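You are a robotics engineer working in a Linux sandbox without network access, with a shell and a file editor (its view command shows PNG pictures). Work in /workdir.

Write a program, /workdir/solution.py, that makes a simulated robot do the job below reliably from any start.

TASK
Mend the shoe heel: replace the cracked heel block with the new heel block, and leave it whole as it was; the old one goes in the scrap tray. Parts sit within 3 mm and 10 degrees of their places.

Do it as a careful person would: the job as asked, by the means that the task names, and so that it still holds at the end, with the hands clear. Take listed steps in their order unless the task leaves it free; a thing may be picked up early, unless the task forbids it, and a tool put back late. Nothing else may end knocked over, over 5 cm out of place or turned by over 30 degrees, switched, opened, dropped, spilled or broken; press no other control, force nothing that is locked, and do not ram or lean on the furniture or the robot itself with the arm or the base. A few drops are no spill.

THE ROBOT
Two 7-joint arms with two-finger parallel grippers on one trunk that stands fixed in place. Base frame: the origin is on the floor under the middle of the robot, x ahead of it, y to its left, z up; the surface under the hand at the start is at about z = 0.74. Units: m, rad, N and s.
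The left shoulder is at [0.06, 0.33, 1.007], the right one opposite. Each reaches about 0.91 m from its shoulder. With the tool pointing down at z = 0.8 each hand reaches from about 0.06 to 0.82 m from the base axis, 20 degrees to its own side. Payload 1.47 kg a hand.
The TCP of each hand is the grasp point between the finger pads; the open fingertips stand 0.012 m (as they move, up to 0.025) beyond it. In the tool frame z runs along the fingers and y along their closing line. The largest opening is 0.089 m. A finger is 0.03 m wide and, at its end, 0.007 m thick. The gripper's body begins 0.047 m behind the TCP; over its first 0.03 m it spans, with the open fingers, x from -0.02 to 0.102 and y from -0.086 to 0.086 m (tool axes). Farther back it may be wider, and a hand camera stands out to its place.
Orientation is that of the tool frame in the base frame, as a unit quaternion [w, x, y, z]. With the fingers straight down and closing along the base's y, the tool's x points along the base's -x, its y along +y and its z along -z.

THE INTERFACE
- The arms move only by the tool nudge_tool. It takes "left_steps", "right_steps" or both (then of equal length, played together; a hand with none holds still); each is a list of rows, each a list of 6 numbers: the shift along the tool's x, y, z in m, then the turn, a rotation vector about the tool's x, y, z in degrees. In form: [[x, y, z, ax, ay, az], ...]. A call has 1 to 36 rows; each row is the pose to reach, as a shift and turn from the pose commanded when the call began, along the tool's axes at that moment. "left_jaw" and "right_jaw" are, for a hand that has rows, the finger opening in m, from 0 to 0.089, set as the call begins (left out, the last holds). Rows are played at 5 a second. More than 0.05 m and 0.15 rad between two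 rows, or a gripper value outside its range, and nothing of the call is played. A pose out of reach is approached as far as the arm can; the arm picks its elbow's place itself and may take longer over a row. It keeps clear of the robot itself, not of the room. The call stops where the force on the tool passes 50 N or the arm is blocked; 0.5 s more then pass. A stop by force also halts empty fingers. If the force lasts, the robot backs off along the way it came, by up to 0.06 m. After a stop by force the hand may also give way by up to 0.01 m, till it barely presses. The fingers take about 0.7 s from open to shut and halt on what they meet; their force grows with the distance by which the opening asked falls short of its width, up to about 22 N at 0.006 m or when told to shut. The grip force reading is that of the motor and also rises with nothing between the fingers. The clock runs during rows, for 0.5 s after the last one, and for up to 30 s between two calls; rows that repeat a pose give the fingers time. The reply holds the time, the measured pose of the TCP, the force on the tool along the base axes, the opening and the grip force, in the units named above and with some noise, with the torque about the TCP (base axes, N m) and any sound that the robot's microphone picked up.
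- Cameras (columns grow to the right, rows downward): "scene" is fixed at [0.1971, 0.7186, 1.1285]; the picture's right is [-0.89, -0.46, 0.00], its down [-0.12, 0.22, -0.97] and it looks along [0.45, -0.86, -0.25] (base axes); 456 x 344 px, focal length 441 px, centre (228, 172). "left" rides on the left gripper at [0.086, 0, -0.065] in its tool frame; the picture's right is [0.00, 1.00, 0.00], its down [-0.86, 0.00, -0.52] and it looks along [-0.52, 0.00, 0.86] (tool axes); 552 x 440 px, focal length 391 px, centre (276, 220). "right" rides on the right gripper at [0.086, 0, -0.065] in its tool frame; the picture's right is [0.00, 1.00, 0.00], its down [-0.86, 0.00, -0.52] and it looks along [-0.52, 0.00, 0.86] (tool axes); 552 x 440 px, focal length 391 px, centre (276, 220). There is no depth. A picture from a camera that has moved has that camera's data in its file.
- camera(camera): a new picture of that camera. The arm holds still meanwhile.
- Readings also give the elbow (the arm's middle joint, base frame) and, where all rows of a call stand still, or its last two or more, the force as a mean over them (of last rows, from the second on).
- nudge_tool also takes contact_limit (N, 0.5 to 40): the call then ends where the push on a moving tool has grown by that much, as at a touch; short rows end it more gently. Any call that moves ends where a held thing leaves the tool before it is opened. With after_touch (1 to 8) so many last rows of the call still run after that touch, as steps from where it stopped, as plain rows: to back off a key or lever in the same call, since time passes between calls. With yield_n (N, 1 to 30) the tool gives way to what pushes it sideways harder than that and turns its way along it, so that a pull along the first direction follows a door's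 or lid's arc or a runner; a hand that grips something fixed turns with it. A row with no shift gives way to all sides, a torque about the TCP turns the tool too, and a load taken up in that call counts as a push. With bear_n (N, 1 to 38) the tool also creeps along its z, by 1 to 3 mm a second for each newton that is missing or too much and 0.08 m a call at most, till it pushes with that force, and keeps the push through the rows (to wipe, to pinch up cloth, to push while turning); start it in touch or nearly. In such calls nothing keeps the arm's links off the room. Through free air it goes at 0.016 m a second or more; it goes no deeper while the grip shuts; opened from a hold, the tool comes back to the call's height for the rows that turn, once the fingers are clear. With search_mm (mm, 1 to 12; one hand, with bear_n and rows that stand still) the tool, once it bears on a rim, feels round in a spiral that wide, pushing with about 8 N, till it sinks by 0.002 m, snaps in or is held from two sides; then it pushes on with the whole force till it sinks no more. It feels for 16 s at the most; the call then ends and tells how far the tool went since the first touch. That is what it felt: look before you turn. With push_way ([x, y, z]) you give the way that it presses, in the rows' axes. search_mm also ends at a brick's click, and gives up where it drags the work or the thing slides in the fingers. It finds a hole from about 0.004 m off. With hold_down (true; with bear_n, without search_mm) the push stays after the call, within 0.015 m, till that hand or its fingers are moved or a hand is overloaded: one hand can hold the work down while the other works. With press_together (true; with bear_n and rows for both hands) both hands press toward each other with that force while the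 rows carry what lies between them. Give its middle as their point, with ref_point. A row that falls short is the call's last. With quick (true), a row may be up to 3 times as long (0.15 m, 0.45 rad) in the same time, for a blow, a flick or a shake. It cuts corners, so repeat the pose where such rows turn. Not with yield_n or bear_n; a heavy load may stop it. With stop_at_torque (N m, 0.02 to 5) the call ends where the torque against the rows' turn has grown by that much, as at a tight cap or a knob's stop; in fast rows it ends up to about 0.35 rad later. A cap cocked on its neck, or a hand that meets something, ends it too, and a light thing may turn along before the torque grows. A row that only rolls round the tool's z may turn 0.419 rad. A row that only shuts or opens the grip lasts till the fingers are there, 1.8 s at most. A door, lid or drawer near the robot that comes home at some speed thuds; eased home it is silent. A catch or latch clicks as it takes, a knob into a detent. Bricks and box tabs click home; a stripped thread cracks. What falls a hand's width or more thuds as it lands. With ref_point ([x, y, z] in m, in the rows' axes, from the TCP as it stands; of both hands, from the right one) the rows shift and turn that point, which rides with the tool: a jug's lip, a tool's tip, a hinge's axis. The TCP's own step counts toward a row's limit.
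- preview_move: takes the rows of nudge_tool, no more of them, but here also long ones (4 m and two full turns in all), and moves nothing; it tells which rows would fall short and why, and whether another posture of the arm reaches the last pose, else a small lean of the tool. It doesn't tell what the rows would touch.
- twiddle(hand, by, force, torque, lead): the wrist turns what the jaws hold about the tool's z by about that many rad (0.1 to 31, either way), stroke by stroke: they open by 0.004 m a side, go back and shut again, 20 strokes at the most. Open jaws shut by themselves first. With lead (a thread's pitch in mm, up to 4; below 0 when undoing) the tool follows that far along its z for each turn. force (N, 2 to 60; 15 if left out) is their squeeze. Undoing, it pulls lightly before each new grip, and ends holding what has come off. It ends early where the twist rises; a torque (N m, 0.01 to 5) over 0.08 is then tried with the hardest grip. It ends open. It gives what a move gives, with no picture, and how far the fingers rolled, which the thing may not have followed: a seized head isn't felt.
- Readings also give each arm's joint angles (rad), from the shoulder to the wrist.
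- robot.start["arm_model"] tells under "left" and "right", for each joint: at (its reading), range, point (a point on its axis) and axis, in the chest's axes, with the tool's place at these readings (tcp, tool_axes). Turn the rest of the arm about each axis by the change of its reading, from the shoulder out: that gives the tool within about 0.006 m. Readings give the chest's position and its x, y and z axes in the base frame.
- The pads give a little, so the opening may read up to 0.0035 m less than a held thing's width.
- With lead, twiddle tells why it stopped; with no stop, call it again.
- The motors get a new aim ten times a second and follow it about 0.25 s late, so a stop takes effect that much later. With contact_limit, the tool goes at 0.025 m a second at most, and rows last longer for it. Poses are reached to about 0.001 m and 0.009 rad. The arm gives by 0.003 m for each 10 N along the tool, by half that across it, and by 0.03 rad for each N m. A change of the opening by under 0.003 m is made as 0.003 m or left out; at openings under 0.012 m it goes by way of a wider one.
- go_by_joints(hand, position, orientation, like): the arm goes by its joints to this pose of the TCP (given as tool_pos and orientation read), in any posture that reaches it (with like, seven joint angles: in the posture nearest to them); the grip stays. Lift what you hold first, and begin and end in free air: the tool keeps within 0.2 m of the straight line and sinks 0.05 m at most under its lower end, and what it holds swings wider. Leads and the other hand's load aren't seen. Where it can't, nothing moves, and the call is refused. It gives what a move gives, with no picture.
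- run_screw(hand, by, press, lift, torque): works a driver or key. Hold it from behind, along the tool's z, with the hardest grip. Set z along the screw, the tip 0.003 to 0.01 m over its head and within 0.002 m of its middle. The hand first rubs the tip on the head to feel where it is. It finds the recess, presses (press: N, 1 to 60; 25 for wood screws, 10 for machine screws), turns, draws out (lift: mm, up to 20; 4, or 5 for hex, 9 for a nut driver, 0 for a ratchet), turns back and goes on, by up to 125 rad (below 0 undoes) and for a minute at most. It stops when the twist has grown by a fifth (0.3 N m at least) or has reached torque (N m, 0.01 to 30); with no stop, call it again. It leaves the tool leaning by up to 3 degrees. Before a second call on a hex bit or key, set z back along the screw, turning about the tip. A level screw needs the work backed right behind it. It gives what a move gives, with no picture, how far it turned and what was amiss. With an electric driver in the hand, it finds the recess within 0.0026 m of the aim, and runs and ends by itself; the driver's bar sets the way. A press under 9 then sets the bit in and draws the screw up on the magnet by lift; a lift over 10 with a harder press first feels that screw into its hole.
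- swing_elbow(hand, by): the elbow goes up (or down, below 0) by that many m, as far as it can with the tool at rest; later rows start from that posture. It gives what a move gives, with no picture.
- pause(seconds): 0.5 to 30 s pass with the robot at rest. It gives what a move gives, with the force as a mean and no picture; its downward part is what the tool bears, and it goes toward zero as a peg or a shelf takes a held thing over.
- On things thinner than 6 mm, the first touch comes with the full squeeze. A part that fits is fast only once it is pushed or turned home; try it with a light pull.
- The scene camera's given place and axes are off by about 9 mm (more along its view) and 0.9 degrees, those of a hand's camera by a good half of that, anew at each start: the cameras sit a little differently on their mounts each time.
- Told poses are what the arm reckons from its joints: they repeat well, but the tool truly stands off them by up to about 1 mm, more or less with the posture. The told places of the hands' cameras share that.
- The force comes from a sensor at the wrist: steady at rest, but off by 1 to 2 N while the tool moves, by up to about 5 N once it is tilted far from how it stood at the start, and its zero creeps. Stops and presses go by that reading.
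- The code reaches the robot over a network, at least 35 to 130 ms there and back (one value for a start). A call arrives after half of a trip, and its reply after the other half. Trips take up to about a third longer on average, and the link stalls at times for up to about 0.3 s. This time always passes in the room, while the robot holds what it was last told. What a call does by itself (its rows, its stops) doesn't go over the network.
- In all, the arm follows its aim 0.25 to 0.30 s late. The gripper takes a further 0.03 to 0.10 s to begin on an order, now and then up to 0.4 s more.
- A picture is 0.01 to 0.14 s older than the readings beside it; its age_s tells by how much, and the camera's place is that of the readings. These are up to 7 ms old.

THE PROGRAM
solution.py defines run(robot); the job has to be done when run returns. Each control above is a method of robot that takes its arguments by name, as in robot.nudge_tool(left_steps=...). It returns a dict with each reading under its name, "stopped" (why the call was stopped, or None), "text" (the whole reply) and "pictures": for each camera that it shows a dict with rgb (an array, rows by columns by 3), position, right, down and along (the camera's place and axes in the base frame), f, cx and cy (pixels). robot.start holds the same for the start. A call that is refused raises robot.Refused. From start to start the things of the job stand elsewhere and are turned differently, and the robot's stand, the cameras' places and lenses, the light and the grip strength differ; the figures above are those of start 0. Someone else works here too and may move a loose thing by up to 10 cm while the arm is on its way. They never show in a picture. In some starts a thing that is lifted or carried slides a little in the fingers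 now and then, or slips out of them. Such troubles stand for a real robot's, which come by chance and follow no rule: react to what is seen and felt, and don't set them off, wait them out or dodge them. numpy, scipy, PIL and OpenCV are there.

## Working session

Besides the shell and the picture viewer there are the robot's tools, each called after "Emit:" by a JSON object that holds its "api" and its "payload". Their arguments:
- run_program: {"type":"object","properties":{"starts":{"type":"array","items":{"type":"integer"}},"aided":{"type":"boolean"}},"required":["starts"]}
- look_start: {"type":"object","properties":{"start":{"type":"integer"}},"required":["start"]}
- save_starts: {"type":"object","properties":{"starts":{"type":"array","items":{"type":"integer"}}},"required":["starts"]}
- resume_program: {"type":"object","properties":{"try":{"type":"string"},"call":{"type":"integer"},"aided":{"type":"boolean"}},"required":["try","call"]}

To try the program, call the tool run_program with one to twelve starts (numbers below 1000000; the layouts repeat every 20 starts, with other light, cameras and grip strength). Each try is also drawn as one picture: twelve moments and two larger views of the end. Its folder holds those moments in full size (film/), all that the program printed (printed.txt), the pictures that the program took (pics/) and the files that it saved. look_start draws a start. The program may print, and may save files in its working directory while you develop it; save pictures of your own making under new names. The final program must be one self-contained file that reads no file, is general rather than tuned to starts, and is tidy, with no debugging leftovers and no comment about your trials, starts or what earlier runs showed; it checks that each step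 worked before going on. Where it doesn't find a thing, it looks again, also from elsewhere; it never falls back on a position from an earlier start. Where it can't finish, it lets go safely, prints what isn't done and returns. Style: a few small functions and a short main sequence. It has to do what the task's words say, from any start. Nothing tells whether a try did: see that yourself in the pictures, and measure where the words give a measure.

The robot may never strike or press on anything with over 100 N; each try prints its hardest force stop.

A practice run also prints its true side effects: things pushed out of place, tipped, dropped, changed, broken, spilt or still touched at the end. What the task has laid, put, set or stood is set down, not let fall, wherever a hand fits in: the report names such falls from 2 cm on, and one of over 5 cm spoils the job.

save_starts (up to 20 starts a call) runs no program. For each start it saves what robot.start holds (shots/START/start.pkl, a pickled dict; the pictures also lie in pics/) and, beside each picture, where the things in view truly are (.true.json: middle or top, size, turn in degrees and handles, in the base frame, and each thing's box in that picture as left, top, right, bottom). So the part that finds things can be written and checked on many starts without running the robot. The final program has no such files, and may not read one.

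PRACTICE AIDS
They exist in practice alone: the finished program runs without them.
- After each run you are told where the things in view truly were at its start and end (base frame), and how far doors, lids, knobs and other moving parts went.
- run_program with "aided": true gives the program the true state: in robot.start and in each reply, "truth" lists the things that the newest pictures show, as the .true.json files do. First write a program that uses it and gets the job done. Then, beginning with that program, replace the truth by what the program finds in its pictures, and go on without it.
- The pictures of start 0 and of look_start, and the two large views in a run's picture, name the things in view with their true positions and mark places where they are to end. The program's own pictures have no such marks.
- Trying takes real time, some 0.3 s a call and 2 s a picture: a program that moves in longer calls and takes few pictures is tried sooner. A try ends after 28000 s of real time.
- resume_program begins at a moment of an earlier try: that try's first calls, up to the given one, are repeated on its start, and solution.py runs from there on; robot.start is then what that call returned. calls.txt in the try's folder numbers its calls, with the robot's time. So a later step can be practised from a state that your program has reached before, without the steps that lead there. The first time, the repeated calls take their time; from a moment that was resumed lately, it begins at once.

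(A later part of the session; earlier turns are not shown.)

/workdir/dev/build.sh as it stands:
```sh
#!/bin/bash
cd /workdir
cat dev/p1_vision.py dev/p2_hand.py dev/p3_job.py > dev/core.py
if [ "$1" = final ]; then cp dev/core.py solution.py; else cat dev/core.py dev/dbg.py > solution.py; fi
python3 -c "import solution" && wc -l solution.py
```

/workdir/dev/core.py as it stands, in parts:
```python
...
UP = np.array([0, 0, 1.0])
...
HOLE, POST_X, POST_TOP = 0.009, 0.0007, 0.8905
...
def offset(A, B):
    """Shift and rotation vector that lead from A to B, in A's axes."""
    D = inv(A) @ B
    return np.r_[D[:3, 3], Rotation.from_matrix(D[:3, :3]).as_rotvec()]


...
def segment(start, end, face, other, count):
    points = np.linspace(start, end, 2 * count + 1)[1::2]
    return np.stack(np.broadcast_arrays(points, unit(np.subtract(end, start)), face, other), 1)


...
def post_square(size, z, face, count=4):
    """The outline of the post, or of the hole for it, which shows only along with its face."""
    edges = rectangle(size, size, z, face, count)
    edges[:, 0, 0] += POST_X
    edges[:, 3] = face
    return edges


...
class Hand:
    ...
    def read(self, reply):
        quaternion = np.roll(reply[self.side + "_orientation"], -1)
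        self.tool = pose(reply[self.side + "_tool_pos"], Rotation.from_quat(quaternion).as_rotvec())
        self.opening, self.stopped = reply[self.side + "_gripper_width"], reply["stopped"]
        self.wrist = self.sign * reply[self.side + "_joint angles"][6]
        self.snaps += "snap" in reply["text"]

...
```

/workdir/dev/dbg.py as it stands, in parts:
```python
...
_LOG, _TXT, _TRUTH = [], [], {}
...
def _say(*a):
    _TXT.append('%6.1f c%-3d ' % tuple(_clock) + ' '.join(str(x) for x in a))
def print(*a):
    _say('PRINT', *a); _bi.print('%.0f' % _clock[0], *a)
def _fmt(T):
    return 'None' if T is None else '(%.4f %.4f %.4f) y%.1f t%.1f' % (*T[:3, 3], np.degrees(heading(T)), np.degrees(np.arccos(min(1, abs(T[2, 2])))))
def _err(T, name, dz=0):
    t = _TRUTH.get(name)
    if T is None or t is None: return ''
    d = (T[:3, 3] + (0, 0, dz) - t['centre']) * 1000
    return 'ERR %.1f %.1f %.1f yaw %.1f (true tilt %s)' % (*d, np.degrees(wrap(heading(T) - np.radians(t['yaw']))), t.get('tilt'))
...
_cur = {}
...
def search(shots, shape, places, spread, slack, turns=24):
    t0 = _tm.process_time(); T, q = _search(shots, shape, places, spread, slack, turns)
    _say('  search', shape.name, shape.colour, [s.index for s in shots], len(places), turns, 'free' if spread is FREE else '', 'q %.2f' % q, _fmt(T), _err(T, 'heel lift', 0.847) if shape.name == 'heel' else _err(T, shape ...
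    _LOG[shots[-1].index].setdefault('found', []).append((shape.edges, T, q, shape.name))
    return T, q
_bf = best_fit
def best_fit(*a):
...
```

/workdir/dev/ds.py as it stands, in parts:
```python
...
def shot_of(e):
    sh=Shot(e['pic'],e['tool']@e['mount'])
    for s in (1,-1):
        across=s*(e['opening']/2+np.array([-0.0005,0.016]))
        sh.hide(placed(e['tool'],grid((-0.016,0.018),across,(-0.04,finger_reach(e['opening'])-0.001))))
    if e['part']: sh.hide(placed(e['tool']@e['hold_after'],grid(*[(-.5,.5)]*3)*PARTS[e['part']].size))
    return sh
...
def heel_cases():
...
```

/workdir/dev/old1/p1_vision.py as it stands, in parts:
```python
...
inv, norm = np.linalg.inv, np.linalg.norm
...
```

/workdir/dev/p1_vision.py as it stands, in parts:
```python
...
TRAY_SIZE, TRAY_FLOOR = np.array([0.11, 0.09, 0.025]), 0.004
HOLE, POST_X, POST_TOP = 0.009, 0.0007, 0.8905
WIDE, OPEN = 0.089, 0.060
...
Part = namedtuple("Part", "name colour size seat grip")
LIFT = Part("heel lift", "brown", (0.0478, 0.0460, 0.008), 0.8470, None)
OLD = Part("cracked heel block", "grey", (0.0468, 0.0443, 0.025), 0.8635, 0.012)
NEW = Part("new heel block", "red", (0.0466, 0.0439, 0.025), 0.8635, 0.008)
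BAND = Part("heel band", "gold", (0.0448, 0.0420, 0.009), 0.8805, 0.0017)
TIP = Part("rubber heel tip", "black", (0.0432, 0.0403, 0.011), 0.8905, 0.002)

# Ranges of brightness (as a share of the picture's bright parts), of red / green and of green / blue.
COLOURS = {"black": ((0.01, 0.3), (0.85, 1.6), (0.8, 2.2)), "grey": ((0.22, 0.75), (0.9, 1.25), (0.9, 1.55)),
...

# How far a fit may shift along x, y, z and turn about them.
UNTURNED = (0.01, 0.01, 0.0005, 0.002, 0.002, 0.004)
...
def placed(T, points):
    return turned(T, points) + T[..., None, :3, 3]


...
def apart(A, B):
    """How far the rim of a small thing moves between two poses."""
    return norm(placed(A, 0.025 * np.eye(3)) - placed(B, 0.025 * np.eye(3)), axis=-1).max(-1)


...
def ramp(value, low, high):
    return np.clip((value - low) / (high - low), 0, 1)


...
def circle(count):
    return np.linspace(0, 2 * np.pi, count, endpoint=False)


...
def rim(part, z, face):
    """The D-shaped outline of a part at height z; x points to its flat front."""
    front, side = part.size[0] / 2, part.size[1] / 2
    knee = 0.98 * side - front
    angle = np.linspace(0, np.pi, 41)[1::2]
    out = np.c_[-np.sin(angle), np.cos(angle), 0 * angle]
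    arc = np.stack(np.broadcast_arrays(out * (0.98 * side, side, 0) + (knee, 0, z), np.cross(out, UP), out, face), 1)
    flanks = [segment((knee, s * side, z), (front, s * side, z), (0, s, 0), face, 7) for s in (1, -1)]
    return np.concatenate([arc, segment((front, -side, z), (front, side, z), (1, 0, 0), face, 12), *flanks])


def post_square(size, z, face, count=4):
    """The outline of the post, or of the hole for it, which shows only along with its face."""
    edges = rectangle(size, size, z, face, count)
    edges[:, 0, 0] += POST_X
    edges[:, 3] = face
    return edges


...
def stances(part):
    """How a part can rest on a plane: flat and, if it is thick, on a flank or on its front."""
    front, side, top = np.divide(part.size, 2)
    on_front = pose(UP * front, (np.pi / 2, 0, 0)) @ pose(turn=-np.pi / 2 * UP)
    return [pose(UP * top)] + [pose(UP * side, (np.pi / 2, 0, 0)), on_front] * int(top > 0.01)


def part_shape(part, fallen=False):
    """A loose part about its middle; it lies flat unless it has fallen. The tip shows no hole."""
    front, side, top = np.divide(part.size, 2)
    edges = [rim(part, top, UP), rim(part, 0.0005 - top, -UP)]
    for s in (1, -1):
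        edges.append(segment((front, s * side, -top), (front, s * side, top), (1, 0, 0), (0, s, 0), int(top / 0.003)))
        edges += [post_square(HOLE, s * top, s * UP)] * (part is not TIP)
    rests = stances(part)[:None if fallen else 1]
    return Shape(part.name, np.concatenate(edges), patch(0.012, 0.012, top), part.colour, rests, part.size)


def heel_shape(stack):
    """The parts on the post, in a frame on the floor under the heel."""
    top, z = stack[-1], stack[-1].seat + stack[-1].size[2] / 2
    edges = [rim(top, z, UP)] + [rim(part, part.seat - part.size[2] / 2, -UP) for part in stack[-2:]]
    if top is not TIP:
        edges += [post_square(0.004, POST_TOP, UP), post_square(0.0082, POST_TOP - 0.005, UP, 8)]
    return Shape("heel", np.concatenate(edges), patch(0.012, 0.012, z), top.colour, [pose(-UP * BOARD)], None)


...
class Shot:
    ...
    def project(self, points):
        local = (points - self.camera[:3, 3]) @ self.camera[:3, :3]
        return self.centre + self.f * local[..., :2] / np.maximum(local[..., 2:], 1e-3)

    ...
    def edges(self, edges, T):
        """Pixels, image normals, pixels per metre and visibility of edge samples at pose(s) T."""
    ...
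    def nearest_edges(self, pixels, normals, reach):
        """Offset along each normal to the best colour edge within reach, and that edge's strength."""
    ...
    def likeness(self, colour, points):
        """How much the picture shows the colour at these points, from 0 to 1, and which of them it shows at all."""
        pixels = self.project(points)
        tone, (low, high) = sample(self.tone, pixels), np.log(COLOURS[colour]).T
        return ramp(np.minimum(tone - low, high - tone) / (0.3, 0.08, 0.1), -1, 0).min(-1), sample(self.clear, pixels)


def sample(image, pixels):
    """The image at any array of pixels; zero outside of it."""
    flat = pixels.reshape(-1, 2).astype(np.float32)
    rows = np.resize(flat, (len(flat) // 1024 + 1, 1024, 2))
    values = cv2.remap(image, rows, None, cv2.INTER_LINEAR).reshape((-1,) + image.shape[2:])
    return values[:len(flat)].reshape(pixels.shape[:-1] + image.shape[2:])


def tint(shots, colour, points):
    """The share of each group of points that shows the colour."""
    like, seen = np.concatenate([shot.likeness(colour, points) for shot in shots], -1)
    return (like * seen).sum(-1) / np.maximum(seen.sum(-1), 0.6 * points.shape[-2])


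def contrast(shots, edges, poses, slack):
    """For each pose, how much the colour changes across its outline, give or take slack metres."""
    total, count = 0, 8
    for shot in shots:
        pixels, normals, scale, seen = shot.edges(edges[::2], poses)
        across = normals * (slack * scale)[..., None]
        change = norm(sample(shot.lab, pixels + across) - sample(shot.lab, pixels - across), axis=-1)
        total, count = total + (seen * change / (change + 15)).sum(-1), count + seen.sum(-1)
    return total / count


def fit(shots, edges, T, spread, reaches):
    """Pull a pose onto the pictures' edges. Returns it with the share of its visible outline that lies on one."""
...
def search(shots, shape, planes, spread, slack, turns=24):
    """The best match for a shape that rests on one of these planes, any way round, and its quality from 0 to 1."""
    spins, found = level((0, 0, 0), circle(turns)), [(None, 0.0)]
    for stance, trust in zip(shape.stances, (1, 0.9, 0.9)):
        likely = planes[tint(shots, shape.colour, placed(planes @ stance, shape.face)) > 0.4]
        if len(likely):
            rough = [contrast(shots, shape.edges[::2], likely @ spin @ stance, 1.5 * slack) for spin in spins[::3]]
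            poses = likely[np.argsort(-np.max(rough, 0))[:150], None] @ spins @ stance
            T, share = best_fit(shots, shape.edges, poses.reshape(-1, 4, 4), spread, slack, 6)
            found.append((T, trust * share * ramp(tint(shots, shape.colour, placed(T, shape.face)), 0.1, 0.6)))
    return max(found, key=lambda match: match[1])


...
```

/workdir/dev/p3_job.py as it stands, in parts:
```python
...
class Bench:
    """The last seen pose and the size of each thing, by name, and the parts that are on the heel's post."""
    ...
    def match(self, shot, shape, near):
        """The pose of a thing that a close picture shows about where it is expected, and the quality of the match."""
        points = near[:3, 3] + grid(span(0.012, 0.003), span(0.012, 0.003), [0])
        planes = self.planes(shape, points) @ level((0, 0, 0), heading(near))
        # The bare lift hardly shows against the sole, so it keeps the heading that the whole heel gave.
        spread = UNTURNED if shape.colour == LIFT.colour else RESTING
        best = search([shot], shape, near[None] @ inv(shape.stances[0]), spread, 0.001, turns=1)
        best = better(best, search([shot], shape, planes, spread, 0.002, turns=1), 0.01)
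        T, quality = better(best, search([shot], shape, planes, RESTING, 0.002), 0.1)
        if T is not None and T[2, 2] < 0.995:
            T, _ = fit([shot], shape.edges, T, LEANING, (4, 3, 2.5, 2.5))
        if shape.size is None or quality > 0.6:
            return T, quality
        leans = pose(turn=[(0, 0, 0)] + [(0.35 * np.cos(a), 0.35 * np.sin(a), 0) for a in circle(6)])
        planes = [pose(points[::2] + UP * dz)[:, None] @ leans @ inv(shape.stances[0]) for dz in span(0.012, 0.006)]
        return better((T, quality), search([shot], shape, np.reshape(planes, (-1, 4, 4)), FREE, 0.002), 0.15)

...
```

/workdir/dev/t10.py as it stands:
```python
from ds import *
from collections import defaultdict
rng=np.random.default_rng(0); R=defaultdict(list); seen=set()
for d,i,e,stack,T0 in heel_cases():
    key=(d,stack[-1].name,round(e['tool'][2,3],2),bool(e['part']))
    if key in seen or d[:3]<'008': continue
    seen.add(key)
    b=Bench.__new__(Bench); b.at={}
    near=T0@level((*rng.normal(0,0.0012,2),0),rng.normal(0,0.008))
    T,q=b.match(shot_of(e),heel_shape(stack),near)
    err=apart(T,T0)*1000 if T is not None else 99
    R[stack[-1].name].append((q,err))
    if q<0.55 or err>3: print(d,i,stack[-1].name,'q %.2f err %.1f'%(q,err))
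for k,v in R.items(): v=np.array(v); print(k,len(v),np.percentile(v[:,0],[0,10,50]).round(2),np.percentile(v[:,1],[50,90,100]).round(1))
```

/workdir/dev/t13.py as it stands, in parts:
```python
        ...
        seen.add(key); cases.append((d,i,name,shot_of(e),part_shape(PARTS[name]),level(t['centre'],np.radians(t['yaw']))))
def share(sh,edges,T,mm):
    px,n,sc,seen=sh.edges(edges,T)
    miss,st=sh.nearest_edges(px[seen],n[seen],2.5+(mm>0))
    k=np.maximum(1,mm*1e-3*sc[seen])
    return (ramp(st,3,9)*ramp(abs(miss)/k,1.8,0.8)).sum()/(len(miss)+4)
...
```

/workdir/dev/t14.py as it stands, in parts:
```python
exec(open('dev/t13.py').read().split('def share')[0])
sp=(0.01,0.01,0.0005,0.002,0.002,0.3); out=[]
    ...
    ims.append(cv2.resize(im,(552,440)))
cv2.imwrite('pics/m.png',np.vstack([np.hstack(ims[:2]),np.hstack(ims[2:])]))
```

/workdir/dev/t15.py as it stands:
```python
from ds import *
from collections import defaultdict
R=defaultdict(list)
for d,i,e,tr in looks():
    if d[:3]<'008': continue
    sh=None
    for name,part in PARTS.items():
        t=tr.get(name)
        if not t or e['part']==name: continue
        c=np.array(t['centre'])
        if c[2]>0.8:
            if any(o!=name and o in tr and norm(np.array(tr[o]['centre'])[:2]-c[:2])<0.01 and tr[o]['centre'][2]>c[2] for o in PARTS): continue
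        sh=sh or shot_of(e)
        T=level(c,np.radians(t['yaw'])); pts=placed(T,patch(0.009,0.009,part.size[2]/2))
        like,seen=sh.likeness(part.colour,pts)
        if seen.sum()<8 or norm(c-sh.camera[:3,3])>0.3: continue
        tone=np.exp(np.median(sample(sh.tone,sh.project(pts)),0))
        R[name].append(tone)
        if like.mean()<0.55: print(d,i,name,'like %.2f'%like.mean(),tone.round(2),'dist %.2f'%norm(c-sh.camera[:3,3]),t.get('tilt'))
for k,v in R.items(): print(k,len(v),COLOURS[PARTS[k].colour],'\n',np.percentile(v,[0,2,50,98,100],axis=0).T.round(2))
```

```bash
cd /workdir && python3 - <<'EOF'
p='dev/p1_vision.py'; s=open(p).read()
a=s.index("# Ranges of brightness"); b=s.index("# How far a fit may shift")
s=s[:a]+'''# Ranges of brightness (as a share of the picture's bright parts), of red / green and of green / blue. Red glares pink.
COLOURS = {"black": [((0.01, 0.3), (0.85, 1.6), (0.8, 2.2))],
           "grey": [((0.22, 0.8), (0.9, 1.25), (0.9, 1.55)), ((0.16, 0.4), (0.9, 1.32), (0.9, 2.1))],
           "brown": [((0.12, 0.65), (1.3, 2.3), (1.3, 60))],
           "gold": [((0.2, 3.0), (1.0, 1.55), (1.18, 60))],
           "red": [((0.08, 1.2), (2.2, 60), (0.5, 3.0)), ((0.4, 3.0), (1.3, 2.2), (0.8, 1.1))],
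           "green": [((0.1, 1.1), (0.1, 0.8), (1.0, 3.0))],
           "pale": [((0.5, 3.0), (0.85, 1.07), (0.85, 1.17))],
           "wood": [((0.65, 3.0), (1.08, 1.4), (1.18, 1.7))]}

'''+s[b:]
s=s.replace('''        tone, (low, high) = sample(self.tone, pixels), np.log(COLOURS[colour]).T
        return ramp(np.minimum(tone - low, high - tone) / (0.3, 0.08, 0.1), -1, 0).min(-1), sample(self.clear, pixels)
''','''        tone, (low, high) = sample(self.tone, pixels)[..., None, :], np.moveaxis(np.log(COLOURS[colour]), -1, 0)
        within = ramp(np.minimum(tone - low, high - tone) / (0.3, 0.08, 0.1), -1, 0)
        return within.min(-1).max(-1), sample(self.clear, pixels)
''')
s=s.replace('''def contrast(shots, edges, poses, slack):''','''def coloured(shots, shape, T):
    """1 if a thing at T shows its own colour, 0 if it doesn't."""
    return ramp(tint(shots, shape.colour, placed(T, shape.face)), 0.1, 0.6)


def contrast(shots, edges, poses, slack):''')
s=s.replace("trust * share * ramp(tint(shots, shape.colour, placed(T, shape.face)), 0.1, 0.6)))","trust * share * coloured(shots, shape, T)))")
open(p,'w').write(s)
p='dev/p3_job.py'; s=open(p).read()
s=s.replace('''        best = search([shot], shape, near[None] @ inv(shape.stances[0]), spread, 0.001, turns=1)
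''','''        T, share = fit([shot], shape.edges, near, spread, np.geomspace(5, 2.5, 7))
        best = T, share * max(0.65, coloured([shot], shape, T))
''')
s=s.replace("if T is not None and T[2, 2] < 0.995:","if T[2, 2] < 0.995:")
open(p,'w').write(s)
p='dev/dbg.py'; s=open(p).read()
s=s.replace("_bf = best_fit","""_match = Bench.match
def _wrap_match(self, shot, shape, near):
    t0 = _tm.process_time(); _cur['quiet'] = True; T, q = _match(self, shot, shape, near); _cur['quiet'] = False
    _say('  match', shape.name, shape.colour, shot.index, 'q %.2f' % q, 'moved %.1f' % (1000 * apart(T, near)), _fmt(T), _err(T, 'heel lift', 0.847) if shape.name == 'heel' else _err(T, shape.name), '%.1fs' % (_tm.process_time() - t0))
    _LOG[shot.index].setdefault('found', []).append((shape.edges, T, q, shape.name))
    return T, q
Bench.match = _wrap_match
_bf = best_fit""")
s=s.replace("slack, turns)\n    _say(","slack, turns)\n    if _cur.get('quiet'): return T, q\n    _say(")
open(p,'w').write(s)
EOF
dev/build.sh && python3 dev/t15.py | head -8; python3 dev/t10.py | tail -5; python3 dev/t11.py | grep -E "start19|^[a-z]"
```

```text
1059 solution.py
rubber heel tip 185 [((0.01, 0.3), (0.85, 1.6), (0.8, 2.2))] 
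 [[0.04 0.05 0.09 0.19 0.22]
 [0.95 0.98 1.19 1.4  1.43]
 [0.92 0.96 1.26 1.78 2.1 ]]
heel band 152 [((0.2, 3.0), (1.0, 1.55), (1.18, 60))] 
 [[ 0.22  0.3   0.61  1.19  1.45]
 [ 1.05  1.1   1.3   1.42  1.53]
 [ 1.19  1.28  5.68 12.47 14.56]]
rubber heel tip 50 [0.56 0.61 0.74] [0.8 1.3 2.1]
heel band 68 [0.56 0.62 0.69] [1.1 1.8 3. ]
cracked heel block 46 [0.51 0.54 0.63] [0.9 1.5 2.4]
heel lift 27 [0.32 0.48 0.66] [1.  2.4 7.2]
new heel block 40 [0.5  0.61 0.73] [1.2 2.  2.9]
013_start19 18 new heel block q 0.73 side 0.00 err 0.6 yaw -0.0 tilt 25/25
013_start19 19 new heel block q 0.67 side 0.00 err 0.9 yaw 0.3 tilt 23/25
cracked heel block 23 [0.71 0.73 0.76] [0.7 1.2 1.6] 0.0
new heel block 62 [0.67 0.7  0.81] [0.8 1.5 2.2] 0.0
heel band 39 [0.79 0.82 0.88] [0.8 1.6 2. ] 0.0
rubber heel tip 42 [0.49 0.63 0.71] [0.6 1.3 1.8] 0.0
```

```bash
cd /workdir && python3 dev/t10.py | grep -E "heel lift|new heel"; grep -h -E "search heel brown" runs/013_*/log.txt | cut -c1-150 | awk '{print}' | head -50
```

```text
011_start1 19 heel lift q 0.49 err 1.4
011_start1 21 heel lift q 0.32 err 7.2
011_start9 29 heel lift q 0.47 err 2.3
013_start1 21 heel lift q 0.46 err 0.9
013_start15 25 heel lift q 0.63 err 3.2
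013_start15 26 new heel block q 0.50 err 2.4
heel lift 27 [0.32 0.48 0.66] [1.  2.4 7.2]
new heel block 40 [0.5  0.61 0.73] [1.2 2.  2.9]
 126.6 c66    search heel brown [21] 1 1  q 0.47 (0.5327 0.0602 -0.0009) y-104.7 t0.1 ERR 0.7 0.2 -0.9 yaw 0.3 (true tilt 0) 0.0s
 126.6 c66    search heel brown [21] 81 1  q 0.46 (0.5324 0.0609 0.0000) y-104.7 t0.0 ERR 0.4 0.9 0.0 yaw 0.3 (true tilt 0) 0.0s
 126.6 c66    search heel brown [21] 81 24  q 0.46 (0.5323 0.0609 0.0000) y-105.8 t0.0 ERR 0.3 0.9 0.0 yaw -0.8 (true tilt 0) 0.1s
 140.1 c73    search heel brown [22] 1 1  q 0.00 None  0.0s
 140.1 c73    search heel brown [22] 81 1  q 0.14 (0.5431 0.0730 -0.0001) y-104.8 t0.0 ERR 11.1 13.0 -0.1 yaw 0.2 (true tilt 0) 0.0s
 140.1 c73    search heel brown [22] 81 24  q 0.19 (0.5434 0.0733 0.0001) y75.6 t0.0 ERR 11.4 13.3 0.1 yaw -179.4 (true tilt 0) 0.0s
 179.5 c94    search heel brown [29] 1 1  q 0.62 (0.6096 0.0870 -0.0003) y-108.5 t0.1 ERR -0.4 1.0 -0.3 yaw -0.5 (true tilt 0) 0.0s
 179.5 c94    search heel brown [29] 81 1  q 0.74 (0.6094 0.0853 0.0003) y-108.4 t0.0 ERR -0.6 -0.7 0.3 yaw -0.4 (true tilt 0) 0.0s
 179.5 c94    search heel brown [29] 81 24  q 0.74 (0.6093 0.0854 0.0002) y-108.2 t0.0 ERR -0.7 -0.6 0.2 yaw -0.2 (true tilt 0) 0.1s
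 193.3 c101   search heel brown [30] 1 1  q 0.00 None  0.0s
 193.3 c101   search heel brown [30] 81 1  q 0.00 None  0.0s
 193.3 c101   search heel brown [30] 81 24  q 0.00 None  0.0s
 128.9 c68    search heel brown [22] 1 1  q 0.63 (0.4793 -0.0020 0.0005) y-59.3 t0.1 ERR 1.3 -1.0 0.5 yaw -0.3 (true tilt 0) 0.0s
 128.9 c68    search heel brown [22] 81 1  q 0.66 (0.4783 -0.0018 -0.0001) y-59.3 t0.0 ERR 0.3 -0.8 -0.1 yaw -0.3 (true tilt 0) 0.0s
 128.9 c68    search heel brown [22] 81 24  q 0.66 (0.4783 -0.0018 -0.0001) y-59.5 t0.0 ERR 0.3 -0.8 -0.1 yaw -0.5 (true tilt 0) 0.1s
 142.3 c75    search heel brown [23] 1 1  q 0.00 None  0.0s
 142.3 c75    search heel brown [23] 81 1  q 0.00 None  0.0s
 142.3 c75    search heel brown [23] 81 24  q 0.00 None  0.0s
 167.0 c82    search heel brown [25] 1 1  q 0.68 (0.5931 0.1226 -0.0007) y-109.8 t0.0 ERR -1.9 -1.4 -0.7 yaw 0.2 (true tilt 0) 0.0s
 167.0 c82    search heel brown [25] 81 1  q 0.64 (0.5931 0.1215 0.0001) y-109.8 t0.0 ERR -1.9 -2.5 0.1 yaw 0.2 (true tilt 0) 0.0s
 167.0 c82    search heel brown [25] 81 24  q 0.63 (0.5931 0.1214 0.0001) y-110.2 t0.0 ERR -1.9 -2.6 0.1 yaw -0.2 (true tilt 0) 0.1s
 180.6 c89    search heel brown [26] 1 1  q 0.00 None  0.0s
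 180.6 c89    search heel brown [26] 81 1  q 0.00 None  0.0s
 180.6 c89    search heel brown [26] 81 24  q 0.00 None  0.0s
 131.8 c67    search heel brown [21] 1 1  q 0.75 (0.6369 0.0113 -0.0008) y-49.3 t0.1 ERR -0.1 -0.7 -0.8 yaw 0.7 (true tilt 0) 0.0s
 131.8 c67    search heel brown [21] 81 1  q 0.73 (0.6378 0.0117 -0.0003) y-49.3 t0.0 ERR 0.8 -0.3 -0.3 yaw 0.7 (true tilt 0) 0.0s
 131.8 c67    search heel brown [21] 81 24  q 0.73 (0.6378 0.0117 -0.0003) y-49.5 t0.0 ERR 0.8 -0.3 -0.3 yaw 0.5 (true tilt 0) 0.1s
 145.2 c74    search heel brown [22] 1 1  q 0.00 None  0.0s
 145.2 c74    search heel brown [22] 81 1  q 0.00 None  0.0s
 145.2 c74    search heel brown [22] 81 24  q 0.00 None  0.0s
 152.6 c83    search heel brown [25] 1 1  q 0.69 (0.6365 0.1751 -0.0002) y-83.1 t0.1 ERR -1.5 -0.9 -0.2 yaw -0.1 (true tilt 0) 0.0s
 152.6 c83    search heel brown [25] 81 1  q 0.68 (0.6374 0.1755 0.0003) y-83.1 t0.0 ERR -0.6 -0.5 0.3 yaw -0.1 (true tilt 0) 0.0s
 152.6 c83    search heel brown [25] 81 24  q 0.67 (0.6374 0.1755 0.0003) y-82.9 t0.0 ERR -0.6 -0.5 0.3 yaw 0.1 (true tilt 0) 0.1s
 166.0 c90    search heel brown [26] 1 1  q 0.00 None  0.0s
 166.0 c90    search heel brown [26] 81 1  q 0.07 (0.6287 0.1635 -0.0000) y-83.1 t0.0 ERR -9.3 -12.5 -0.0 yaw -0.1 (true tilt 0) 0.0s
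 166.0 c90    search heel brown [26] 81 24  q 0.02 (0.6272 0.1629 0.0000) y64.1 t0.0 ERR -10.8 -13.1 0.0 yaw 147.1 (true tilt 0) 0.0s
 128.1 c67    search heel brown [21] 1 1  q 0.61 (0.5340 0.1212 -0.0004) y-114.6 t0.1 ERR 1.0 0.2 -0.4 yaw 0.4 (true tilt 0) 0.0s
 128.1 c67    search heel brown [21] 81 1  q 0.61 (0.5331 0.1215 -0.0001) y-114.6 t0.0 ERR 0.1 0.5 -0.1 yaw 0.4 (true tilt 0) 0.0s
 128.1 c67    search heel brown [21] 81 24  q 0.62 (0.5332 0.1215 -0.0000) y-115.1 t0.0 ERR 0.2 0.5 -0.0 yaw -0.1 (true tilt 0) 0.1s
 141.9 c74    search heel brown [22] 1 1  q 0.00 None  0.0s
 141.9 c74    search heel brown [22] 81 1  q 0.21 (0.5353 0.1322 -0.0001) y-114.6 t0.0 ERR 2.3 11.2 -0.1 yaw 0.4 (true tilt 0) 0.0s
 141.9 c74    search heel brown [22] 81 24  q 0.16 (0.5357 0.1320 -0.0001) y-100.4 t0.0 ERR 2.7 11.0 -0.1 yaw 14.6 (true tilt 0) 0.0s
```

```bash
cd /workdir && cat > dev/t16.py <<'EOF'
from ds import *
ims=[]; seen=set()
for d,i,e,stack,T0 in heel_cases():
    if stack[-1] is not LIFT or d[:3]<'011' or d in seen or not e['part']: continue
    seen.add(d)
    sh=shot_of(e); shape=heel_shape(stack)
    T,q=fit([sh],shape.edges,T0,UNTURNED,np.geomspace(5,2.5,7))
    c=sh.project(placed(T,np.array([[0,0,0.862]])))[0].round().astype(int); r=90; Z=3
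    im=cv2.getRectSubPix(e['pic']['rgb'][...,::-1].copy(),(2*r+1,2*r+1),(float(c[0]),float(c[1])))
    im=cv2.resize(((im/255.)**0.7*255).astype(np.uint8),None,fx=Z,fy=Z,interpolation=cv2.INTER_CUBIC)
    px,n,_,s=sh.edges(shape.edges,T); miss,st=sh.nearest_edges(px[s],n[s],2.5); g=ramp(st,3,9)*ramp(abs(miss),1.8,0.8)
    for p,gg in zip(px[s],g): cv2.circle(im,tuple(int(v) for v in ((p-c+r+0.5)*Z).round()),1,(0,255,0) if gg>0.5 else (255,0,255),-1)
    cv2.putText(im,'%s %d q %.2f'%(d,i,q),(4,16),0,0.6,(255,0,0),2); ims.append((q,im))
ims=[im for q,im in sorted(ims,key=lambda x:x[0])]; ims=ims[:4]+ims[-2:]
cv2.imwrite('pics/m.png',np.vstack([np.hstack(ims[:3]),np.hstack(ims[3:])]))
EOF
python3 dev/t16.py
```

```text
(no output)
```

View /workdir/pics/m.png

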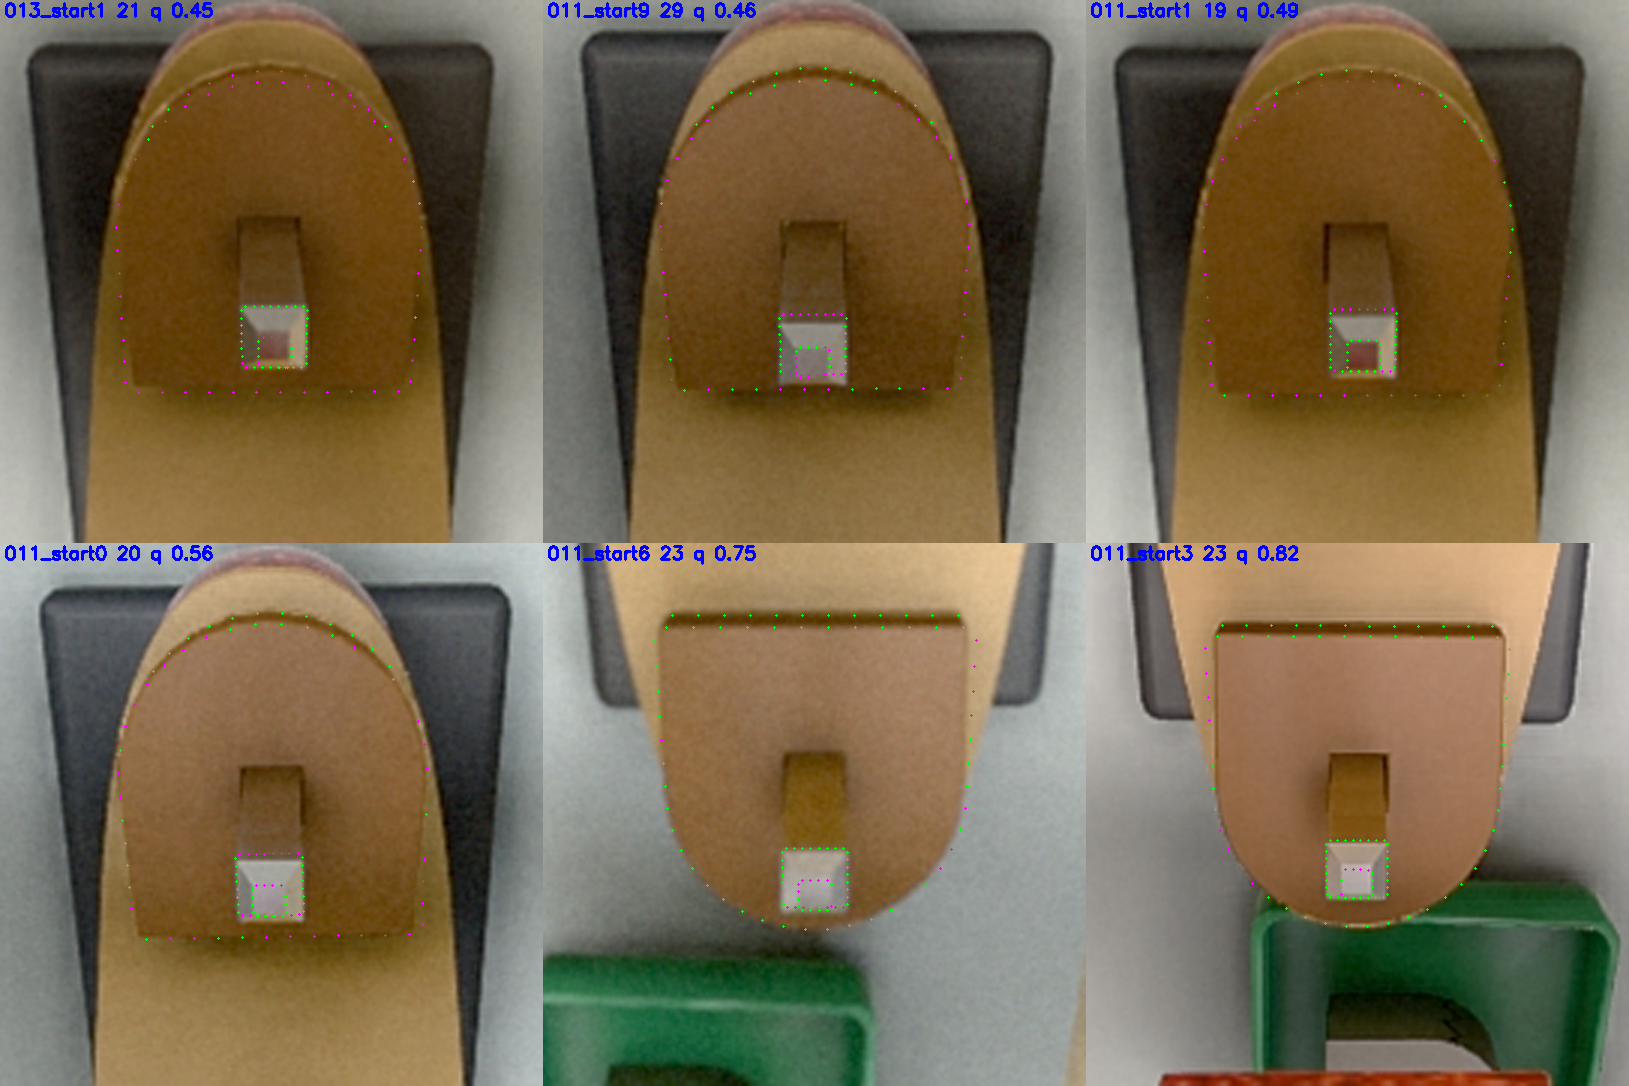

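```bash
cd /workdir && cat > dev/t17.py <<'EOF'
exec(open('dev/t13.py').read().split('def share')[0])
import core
def rim2(L,W,z,face,taper,ratio):
    front, side = L / 2, W / 2
    knee = ratio * side - front
    angle = np.linspace(0, np.pi, 41)[1::2]
    out = np.c_[-np.sin(angle), np.cos(angle), 0 * angle]
    arc = np.stack(np.broadcast_arrays(out * (ratio * side, side, 0) + (knee, 0, z), np.cross(out, UP), out, face), 1)
    flanks = [segment((knee, s * side, z), (front, s * (side-taper), z), (0, s, 0), face, 7) for s in (1, -1)]
    return np.concatenate([arc, segment((front, taper-side, z), (front, side-taper, z), (1, 0, 0), face, 12), *flanks])
def sq(size,z,x,n):
    e=post_square(size,z,UP,n); e[:,0,0]+=x-POST_X; return e
cs=[c for c in cases if c[2]=='heel+heel lift']
def edges(p):
    return np.concatenate([rim2(p['L'],p['W'],0.851,UP,p['taper'],p['ratio']),rim2(p['L'],p['W'],p['zb'],-UP,p['taper'],p['ratio']),sq(p['s1'],p['z1'],p['px'],4),sq(p['s2'],p['z2'],p['px'],8)])
def score(p,full=False):
    E=edges(p); out=[fit([sh],E,T0,(0.01,0.01,0.0005,0.002,0.002,0.01),np.geomspace(5,2.5,4)) for d,i,name,sh,shape,T0 in cs]
    q=np.array([o[1] for o in out])
    if full: return q.min().round(2),q.mean().round(3),np.array([offset(c[5],o[0])[:3]*1000 for c,o in zip(cs,out)]).mean(0).round(2),np.array([offset(c[5],o[0])[:3]*1000 for c,o in zip(cs,out)]).std(0).round(2)
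    return q.mean()
p=dict(L=0.0478,W=0.046,taper=0,ratio=0.98,zb=0.843,s1=0.004,z1=0.8905,s2=0.0082,z2=0.8855,px=0.0007)
print(len(cs),score(p,True)); best=score(p)
for step in (0.0005,0.0003,0.0003,0.0002):
    for k in p:
        st=step*(60 if k=='ratio' else 2 if k[0]=='z' else 1)
        for sgn in (1,-1):
            while True:
                p2=dict(p); p2[k]+=sgn*st; s=score(p2)
                if s>best+0.001: best,p=s,p2
                else: break
    print({k:round(v,4) for k,v in p.items()},score(p,True),flush=True)
EOF
time python3 dev/t17.py
```

```text
27 (np.float64(0.38), np.float64(0.643), array([0.23, 0.02, 0.15]), array([1.15, 0.48, 0.21]))
{'L': 0.0483, 'W': 0.045, 'taper': 0, 'ratio': 1.01, 'zb': 0.841, 's1': 0.0045, 'z1': 0.8895, 's2': 0.0082, 'z2': 0.8865, 'px': 0.0007} (np.float64(0.44), np.float64(0.711), array([-0.07, -0.02,  0.02]), array([0.85, 0.53, 0.18]))
{'L': 0.048, 'W': 0.045, 'taper': 0.0003, 'ratio': 1.01, 'zb': 0.8416, 's1': 0.0039, 'z1': 0.8895, 's2': 0.0082, 'z2': 0.8871, 'px': 0.001} (np.float64(0.49), np.float64(0.752), array([0.25, 0.01, 0.15]), array([1.13, 0.55, 0.18]))
{'L': 0.048, 'W': 0.0453, 'taper': 0.0003, 'ratio': 1.01, 'zb': 0.8416, 's1': 0.0039, 'z1': 0.8895, 's2': 0.0082, 'z2': 0.8871, 'px': 0.001} (np.float64(0.49), np.float64(0.758), array([ 0.27, -0.01,  0.11]), array([1.13, 0.57, 0.18]))
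{'L': 0.048, 'W': 0.0453, 'taper': 0.0003, 'ratio': 1.01, 'zb': 0.8416, 's1': 0.0039, 'z1': 0.8895, 's2': 0.0082, 'z2': 0.8871, 'px': 0.001} (np.float64(0.49), np.float64(0.758), array([ 0.27, -0.01,  0.11]), array([1.13, 0.57, 0.18]))
real	0m19.803s
user	0m16.176s
sys	0m3.623s
```

```bash
cd /workdir && cat > dev/t18.py <<'EOF'
exec(open('dev/t17.py').read().split('cs=[')[0])
N={'heel lift':LIFT,**PARTS}
STACK={'heel lift':[LIFT],OLD.name:[LIFT,OLD],NEW.name:[LIFT,NEW],BAND.name:[NEW,BAND],TIP.name:[BAND,TIP]}
def R(p,part,z,face): return rim2(p['L'+part.colour],p['W'+part.colour],z,face,p['taper'],p['ratio'])
def edges(p,name):
    if name.startswith('heel+'):
        st=STACK[name[5:]]; top=st[-1]
        E=[R(p,top,top.seat+top.size[2]/2,UP)]+[R(p,q,q.seat-q.size[2]/2-(p['zl'] if q is LIFT else 0),-UP) for q in st]
        if top is not TIP: E+=[sq(p['s1'],p['z1'],p['px'],4),sq(p['s2'],p['z2'],p['px'],8)]
    else:
        part=N[name]; top=part.size[2]/2; f=p['L'+part.colour]/2; sd=p['W'+part.colour]/2-p['taper']
        E=[R(p,part,top,UP),R(p,part,0.0005-top,-UP)]+[segment((f,s*sd,-top),(f,s*sd,top),(1,0,0),(0,s,0),int(top/0.003)) for s in (1,-1)]
        if part is not TIP: E+=[sq(p['hole'],top,p['px'],4)]
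    return np.concatenate(E)
names=sorted({c[2] for c in cases}); cache={}
by={n:[c for c in cases if c[2]==n][::2 if n!='heel+heel lift' else 1] for n in names}
def res(p,n):
    E=edges(p,n); key=(n,E.round(6).tobytes())
    if key not in cache:
        out=[fit([sh],E,T0,(0.01,0.01,0.0005,0.002,0.002,0.05),np.geomspace(5,2.5,4)) for d,i,name,sh,shape,T0 in by[n]]
        cache[key]=np.array([o[1] for o in out]),np.array([offset(c[5],o[0])[:3]*1000 for c,o in zip(by[n],out)])
    return cache[key]
def score(p): return sum(res(p,n)[0].mean() for n in names)
def show(p):
    print({k:round(v,4) for k,v in p.items()})
    for n in names: q,e=res(p,n); print('  %-25s'%n,len(q),q.min().round(2),q.mean().round(2),e.mean(0).round(2),e.std(0).round(2))
p=dict(taper=0,ratio=0.98,zl=0,s1=0.004,z1=0.8905,s2=0.0082,z2=0.8855,px=0.0007,hole=0.009)
for q in N.values(): p['L'+q.colour],p['W'+q.colour]=q.size[:2]
show(p); best=score(p)
for step in (0.0004,0.0003,0.0002):
    for k in p:
        st=step*(60 if k=='ratio' else 2 if k[0]=='z' else 1)
        for sgn in (1,-1):
            while True:
                p2=dict(p); p2[k]+=sgn*st; s=score(p2)
                if s>best+0.003: best,p=s,p2
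                else: break
show(p)
EOF
time python3 dev/t18.py
```

```text
{'taper': 0, 'ratio': 0.98, 'zl': 0, 's1': 0.004, 'z1': 0.8905, 's2': 0.0082, 'z2': 0.8855, 'px': 0.0007, 'hole': 0.009, 'Lbrown': 0.0478, 'Wbrown': 0.046, 'Lgrey': 0.0468, 'Wgrey': 0.0443, 'Lred': 0.0466, 'Wred': 0.0439, 'Lgold': 0.0448, 'Wgold': 0.042, 'Lblack': 0.0432, 'Wblack': 0.0403}
  cracked heel block        11 0.71 0.77 [-0.05 -0.29  0.19] [0.38 0.71 0.15]
  heel band                 22 0.75 0.86 [ 0.02 -0.04  0.11] [0.58 0.58 0.4 ]
  heel+cracked heel block   23 0.59 0.66 [ 0.35 -0.12 -0.27] [0.63 0.49 0.18]
  heel+heel band            34 0.53 0.69 [ 0.27 -0.17 -0.33] [0.89 0.58 0.29]
  heel+heel lift            27 0.38 0.64 [0.26 0.01 0.16] [1.18 0.47 0.19]
  heel+new heel block       20 0.41 0.66 [ 0.35  0.13 -0.14] [0.8  0.62 0.15]
  heel+rubber heel tip      25 0.72 0.77 [ 0.14 -0.16 -0.09] [0.53 0.51 0.27]
  new heel block            20 0.68 0.8 [-0.44 -0.25  0.03] [0.47 0.36 0.36]
  rubber heel tip           21 0.65 0.79 [-0.03 -0.15 -0.22] [0.59 0.49 0.18]
{'taper': 0.0007, 'ratio': 1.004, 'zl': 0.0008, 's1': 0.004, 'z1': 0.8905, 's2': 0.0083, 'z2': 0.8879, 'px': 0.0009, 'hole': 0.009, 'Lbrown': 0.0474, 'Wbrown': 0.0456, 'Lgrey': 0.0466, 'Wgrey': 0.0443, 'Lred': 0.0466, 'Wred': 0.0442, 'Lgold': 0.0445, 'Wgold': 0.0423, 'Lblack': 0.0428, 'Wblack': 0.041}
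  cracked heel block        11 0.78 0.84 [ 0.25 -0.3   0.68] [0.38 0.71 0.17]
  heel band                 22 0.84 0.92 [ 0.35 -0.06  0.49] [0.62 0.57 0.45]
  heel+cracked heel block   23 0.74 0.81 [ 0.39 -0.19 -0.13] [0.68 0.54 0.2 ]
  heel+heel band            34 0.61 0.81 [ 0.34 -0.16 -0.06] [0.86 0.58 0.29]
  heel+heel lift            27 0.49 0.75 [0.14 0.02 0.14] [1.18 0.64 0.18]
  heel+new heel block       20 0.7 0.84 [ 0.37  0.15 -0.15] [0.85 0.72 0.18]
  heel+rubber heel tip      25 0.73 0.78 [ 0.26 -0.16  0.15] [0.53 0.5  0.34]
  new heel block            20 0.85 0.9 [-0.41 -0.24  0.14] [0.47 0.36 0.37]
  rubber heel tip           21 0.71 0.83 [ 0.23 -0.15  0.06] [0.59 0.49 0.34]
real	0m52.560s
user	0m48.995s
sys	0m3.423s
```

```bash
cd /workdir && python3 - <<'EOF'
p='dev/p1_vision.py'; s=open(p).read()
s=s.replace("HOLE, POST_X, POST_TOP = 0.009, 0.0007, 0.8905","HOLE, POST_X, POST_TOP = 0.009, 0.0009, 0.8905")
s=s.replace("(0.0478, 0.0460, 0.008)","(0.0474, 0.0456, 0.008)").replace("(0.0468, 0.0443, 0.025)","(0.0466, 0.0442, 0.025)").replace("(0.0466, 0.0439, 0.025)","(0.0466, 0.0442, 0.025)").replace("(0.0448, 0.0420, 0.009)","(0.0445, 0.0423, 0.009)").replace("(0.0432, 0.0403, 0.011)","(0.0428, 0.0409, 0.011)")
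a=s.index("    front, side = part.size[0] / 2"); b=s.index("def post_square")
s=s[:a]+'''    front, side = part.size[0] / 2, part.size[1] / 2
    knee, corner = side - front, side - TAPER
    angle = np.linspace(0, np.pi, 41)[1::2]
    out = np.c_[-np.sin(angle), np.cos(angle), 0 * angle]
    arc = np.stack(np.broadcast_arrays(out * side + (knee, 0, z), np.cross(out, UP), out, face), 1)
    flanks = [segment((knee, s * side, z), (front, s * corner, z), (0, s, 0), face, 7) for s in (1, -1)]
    return np.concatenate([arc, segment((front, -corner, z), (front, corner, z), (1, 0, 0), face, 12), *flanks])


'''+s[b:]
s=s.replace("HOLE, POST_X, POST_TOP = 0.009, 0.0009, 0.8905","HOLE, TAPER, POST_X, POST_TOP = 0.009, 0.0007, 0.0009, 0.8905")
s=s.replace("        edges.append(segment((front, s * side, -top), (front, s * side, top), (1, 0, 0), (0, s, 0), int(top / 0.003)))",
"        corner = np.array([front, s * (side - TAPER), 0])\n        edges.append(segment(corner - UP * top, corner + UP * top, (1, 0, 0), (0, s, 0), int(top / 0.003)))")
s=s.replace("post_square(0.0082, POST_TOP - 0.005, UP, 8)","post_square(0.0083, POST_TOP - 0.0028, UP, 8)")
open(p,'w').write(s)
EOF
dev/build.sh; python3 dev/t10.py; python3 dev/t11.py | tail -4
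python3 - <<'EOF'
import pickle,glob,numpy as np
from collections import defaultdict
R=defaultdict(list)
for f in glob.glob('/workdir/runs/01[13]*/log.pkl'):
    for e in pickle.load(open(f,'rb')):
        if e['part']: R[e['part']].append(e['opening'])
for k,v in R.items(): print(k,np.percentile(v,[0,10,50,90,100]).round(4))
EOF
```

```text
1060 solution.py
011_start1 21 heel lift q 0.49 err 0.5
011_start6 28 new heel block q 0.84 err 3.0
013_start15 25 heel lift q 0.84 err 3.2
013_start15 30 new heel block q 0.88 err 3.1
rubber heel tip 50 [0.62 0.63 0.76] [0.9 1.6 2.1]
heel band 68 [0.62 0.75 0.82] [0.9 1.7 2.6]
cracked heel block 46 [0.63 0.67 0.76] [1.  1.8 2.5]
heel lift 27 [0.49 0.6  0.77] [1.3 2.5 3.2]
new heel block 40 [0.67 0.77 0.85] [1.2 2.2 3.1]
cracked heel block 23 [0.78 0.8  0.84] [1.  1.5 1.7] 0.0
new heel block 62 [0.63 0.76 0.89] [0.8 1.5 2.3] 0.0
heel band 39 [0.85 0.9  0.93] [1.  1.7 2.5] 0.0
rubber heel tip 42 [0.54 0.71 0.78] [0.9 1.5 2. ] 0.0
rubber heel tip [0.0395 0.0396 0.0411 0.0413 0.0413]
heel band [0.0427 0.0427 0.0428 0.0429 0.0429]
cracked heel block [0.0443 0.0443 0.0444 0.0445 0.0445]
new heel block [0.0439 0.0443 0.0444 0.0445 0.0463]
```

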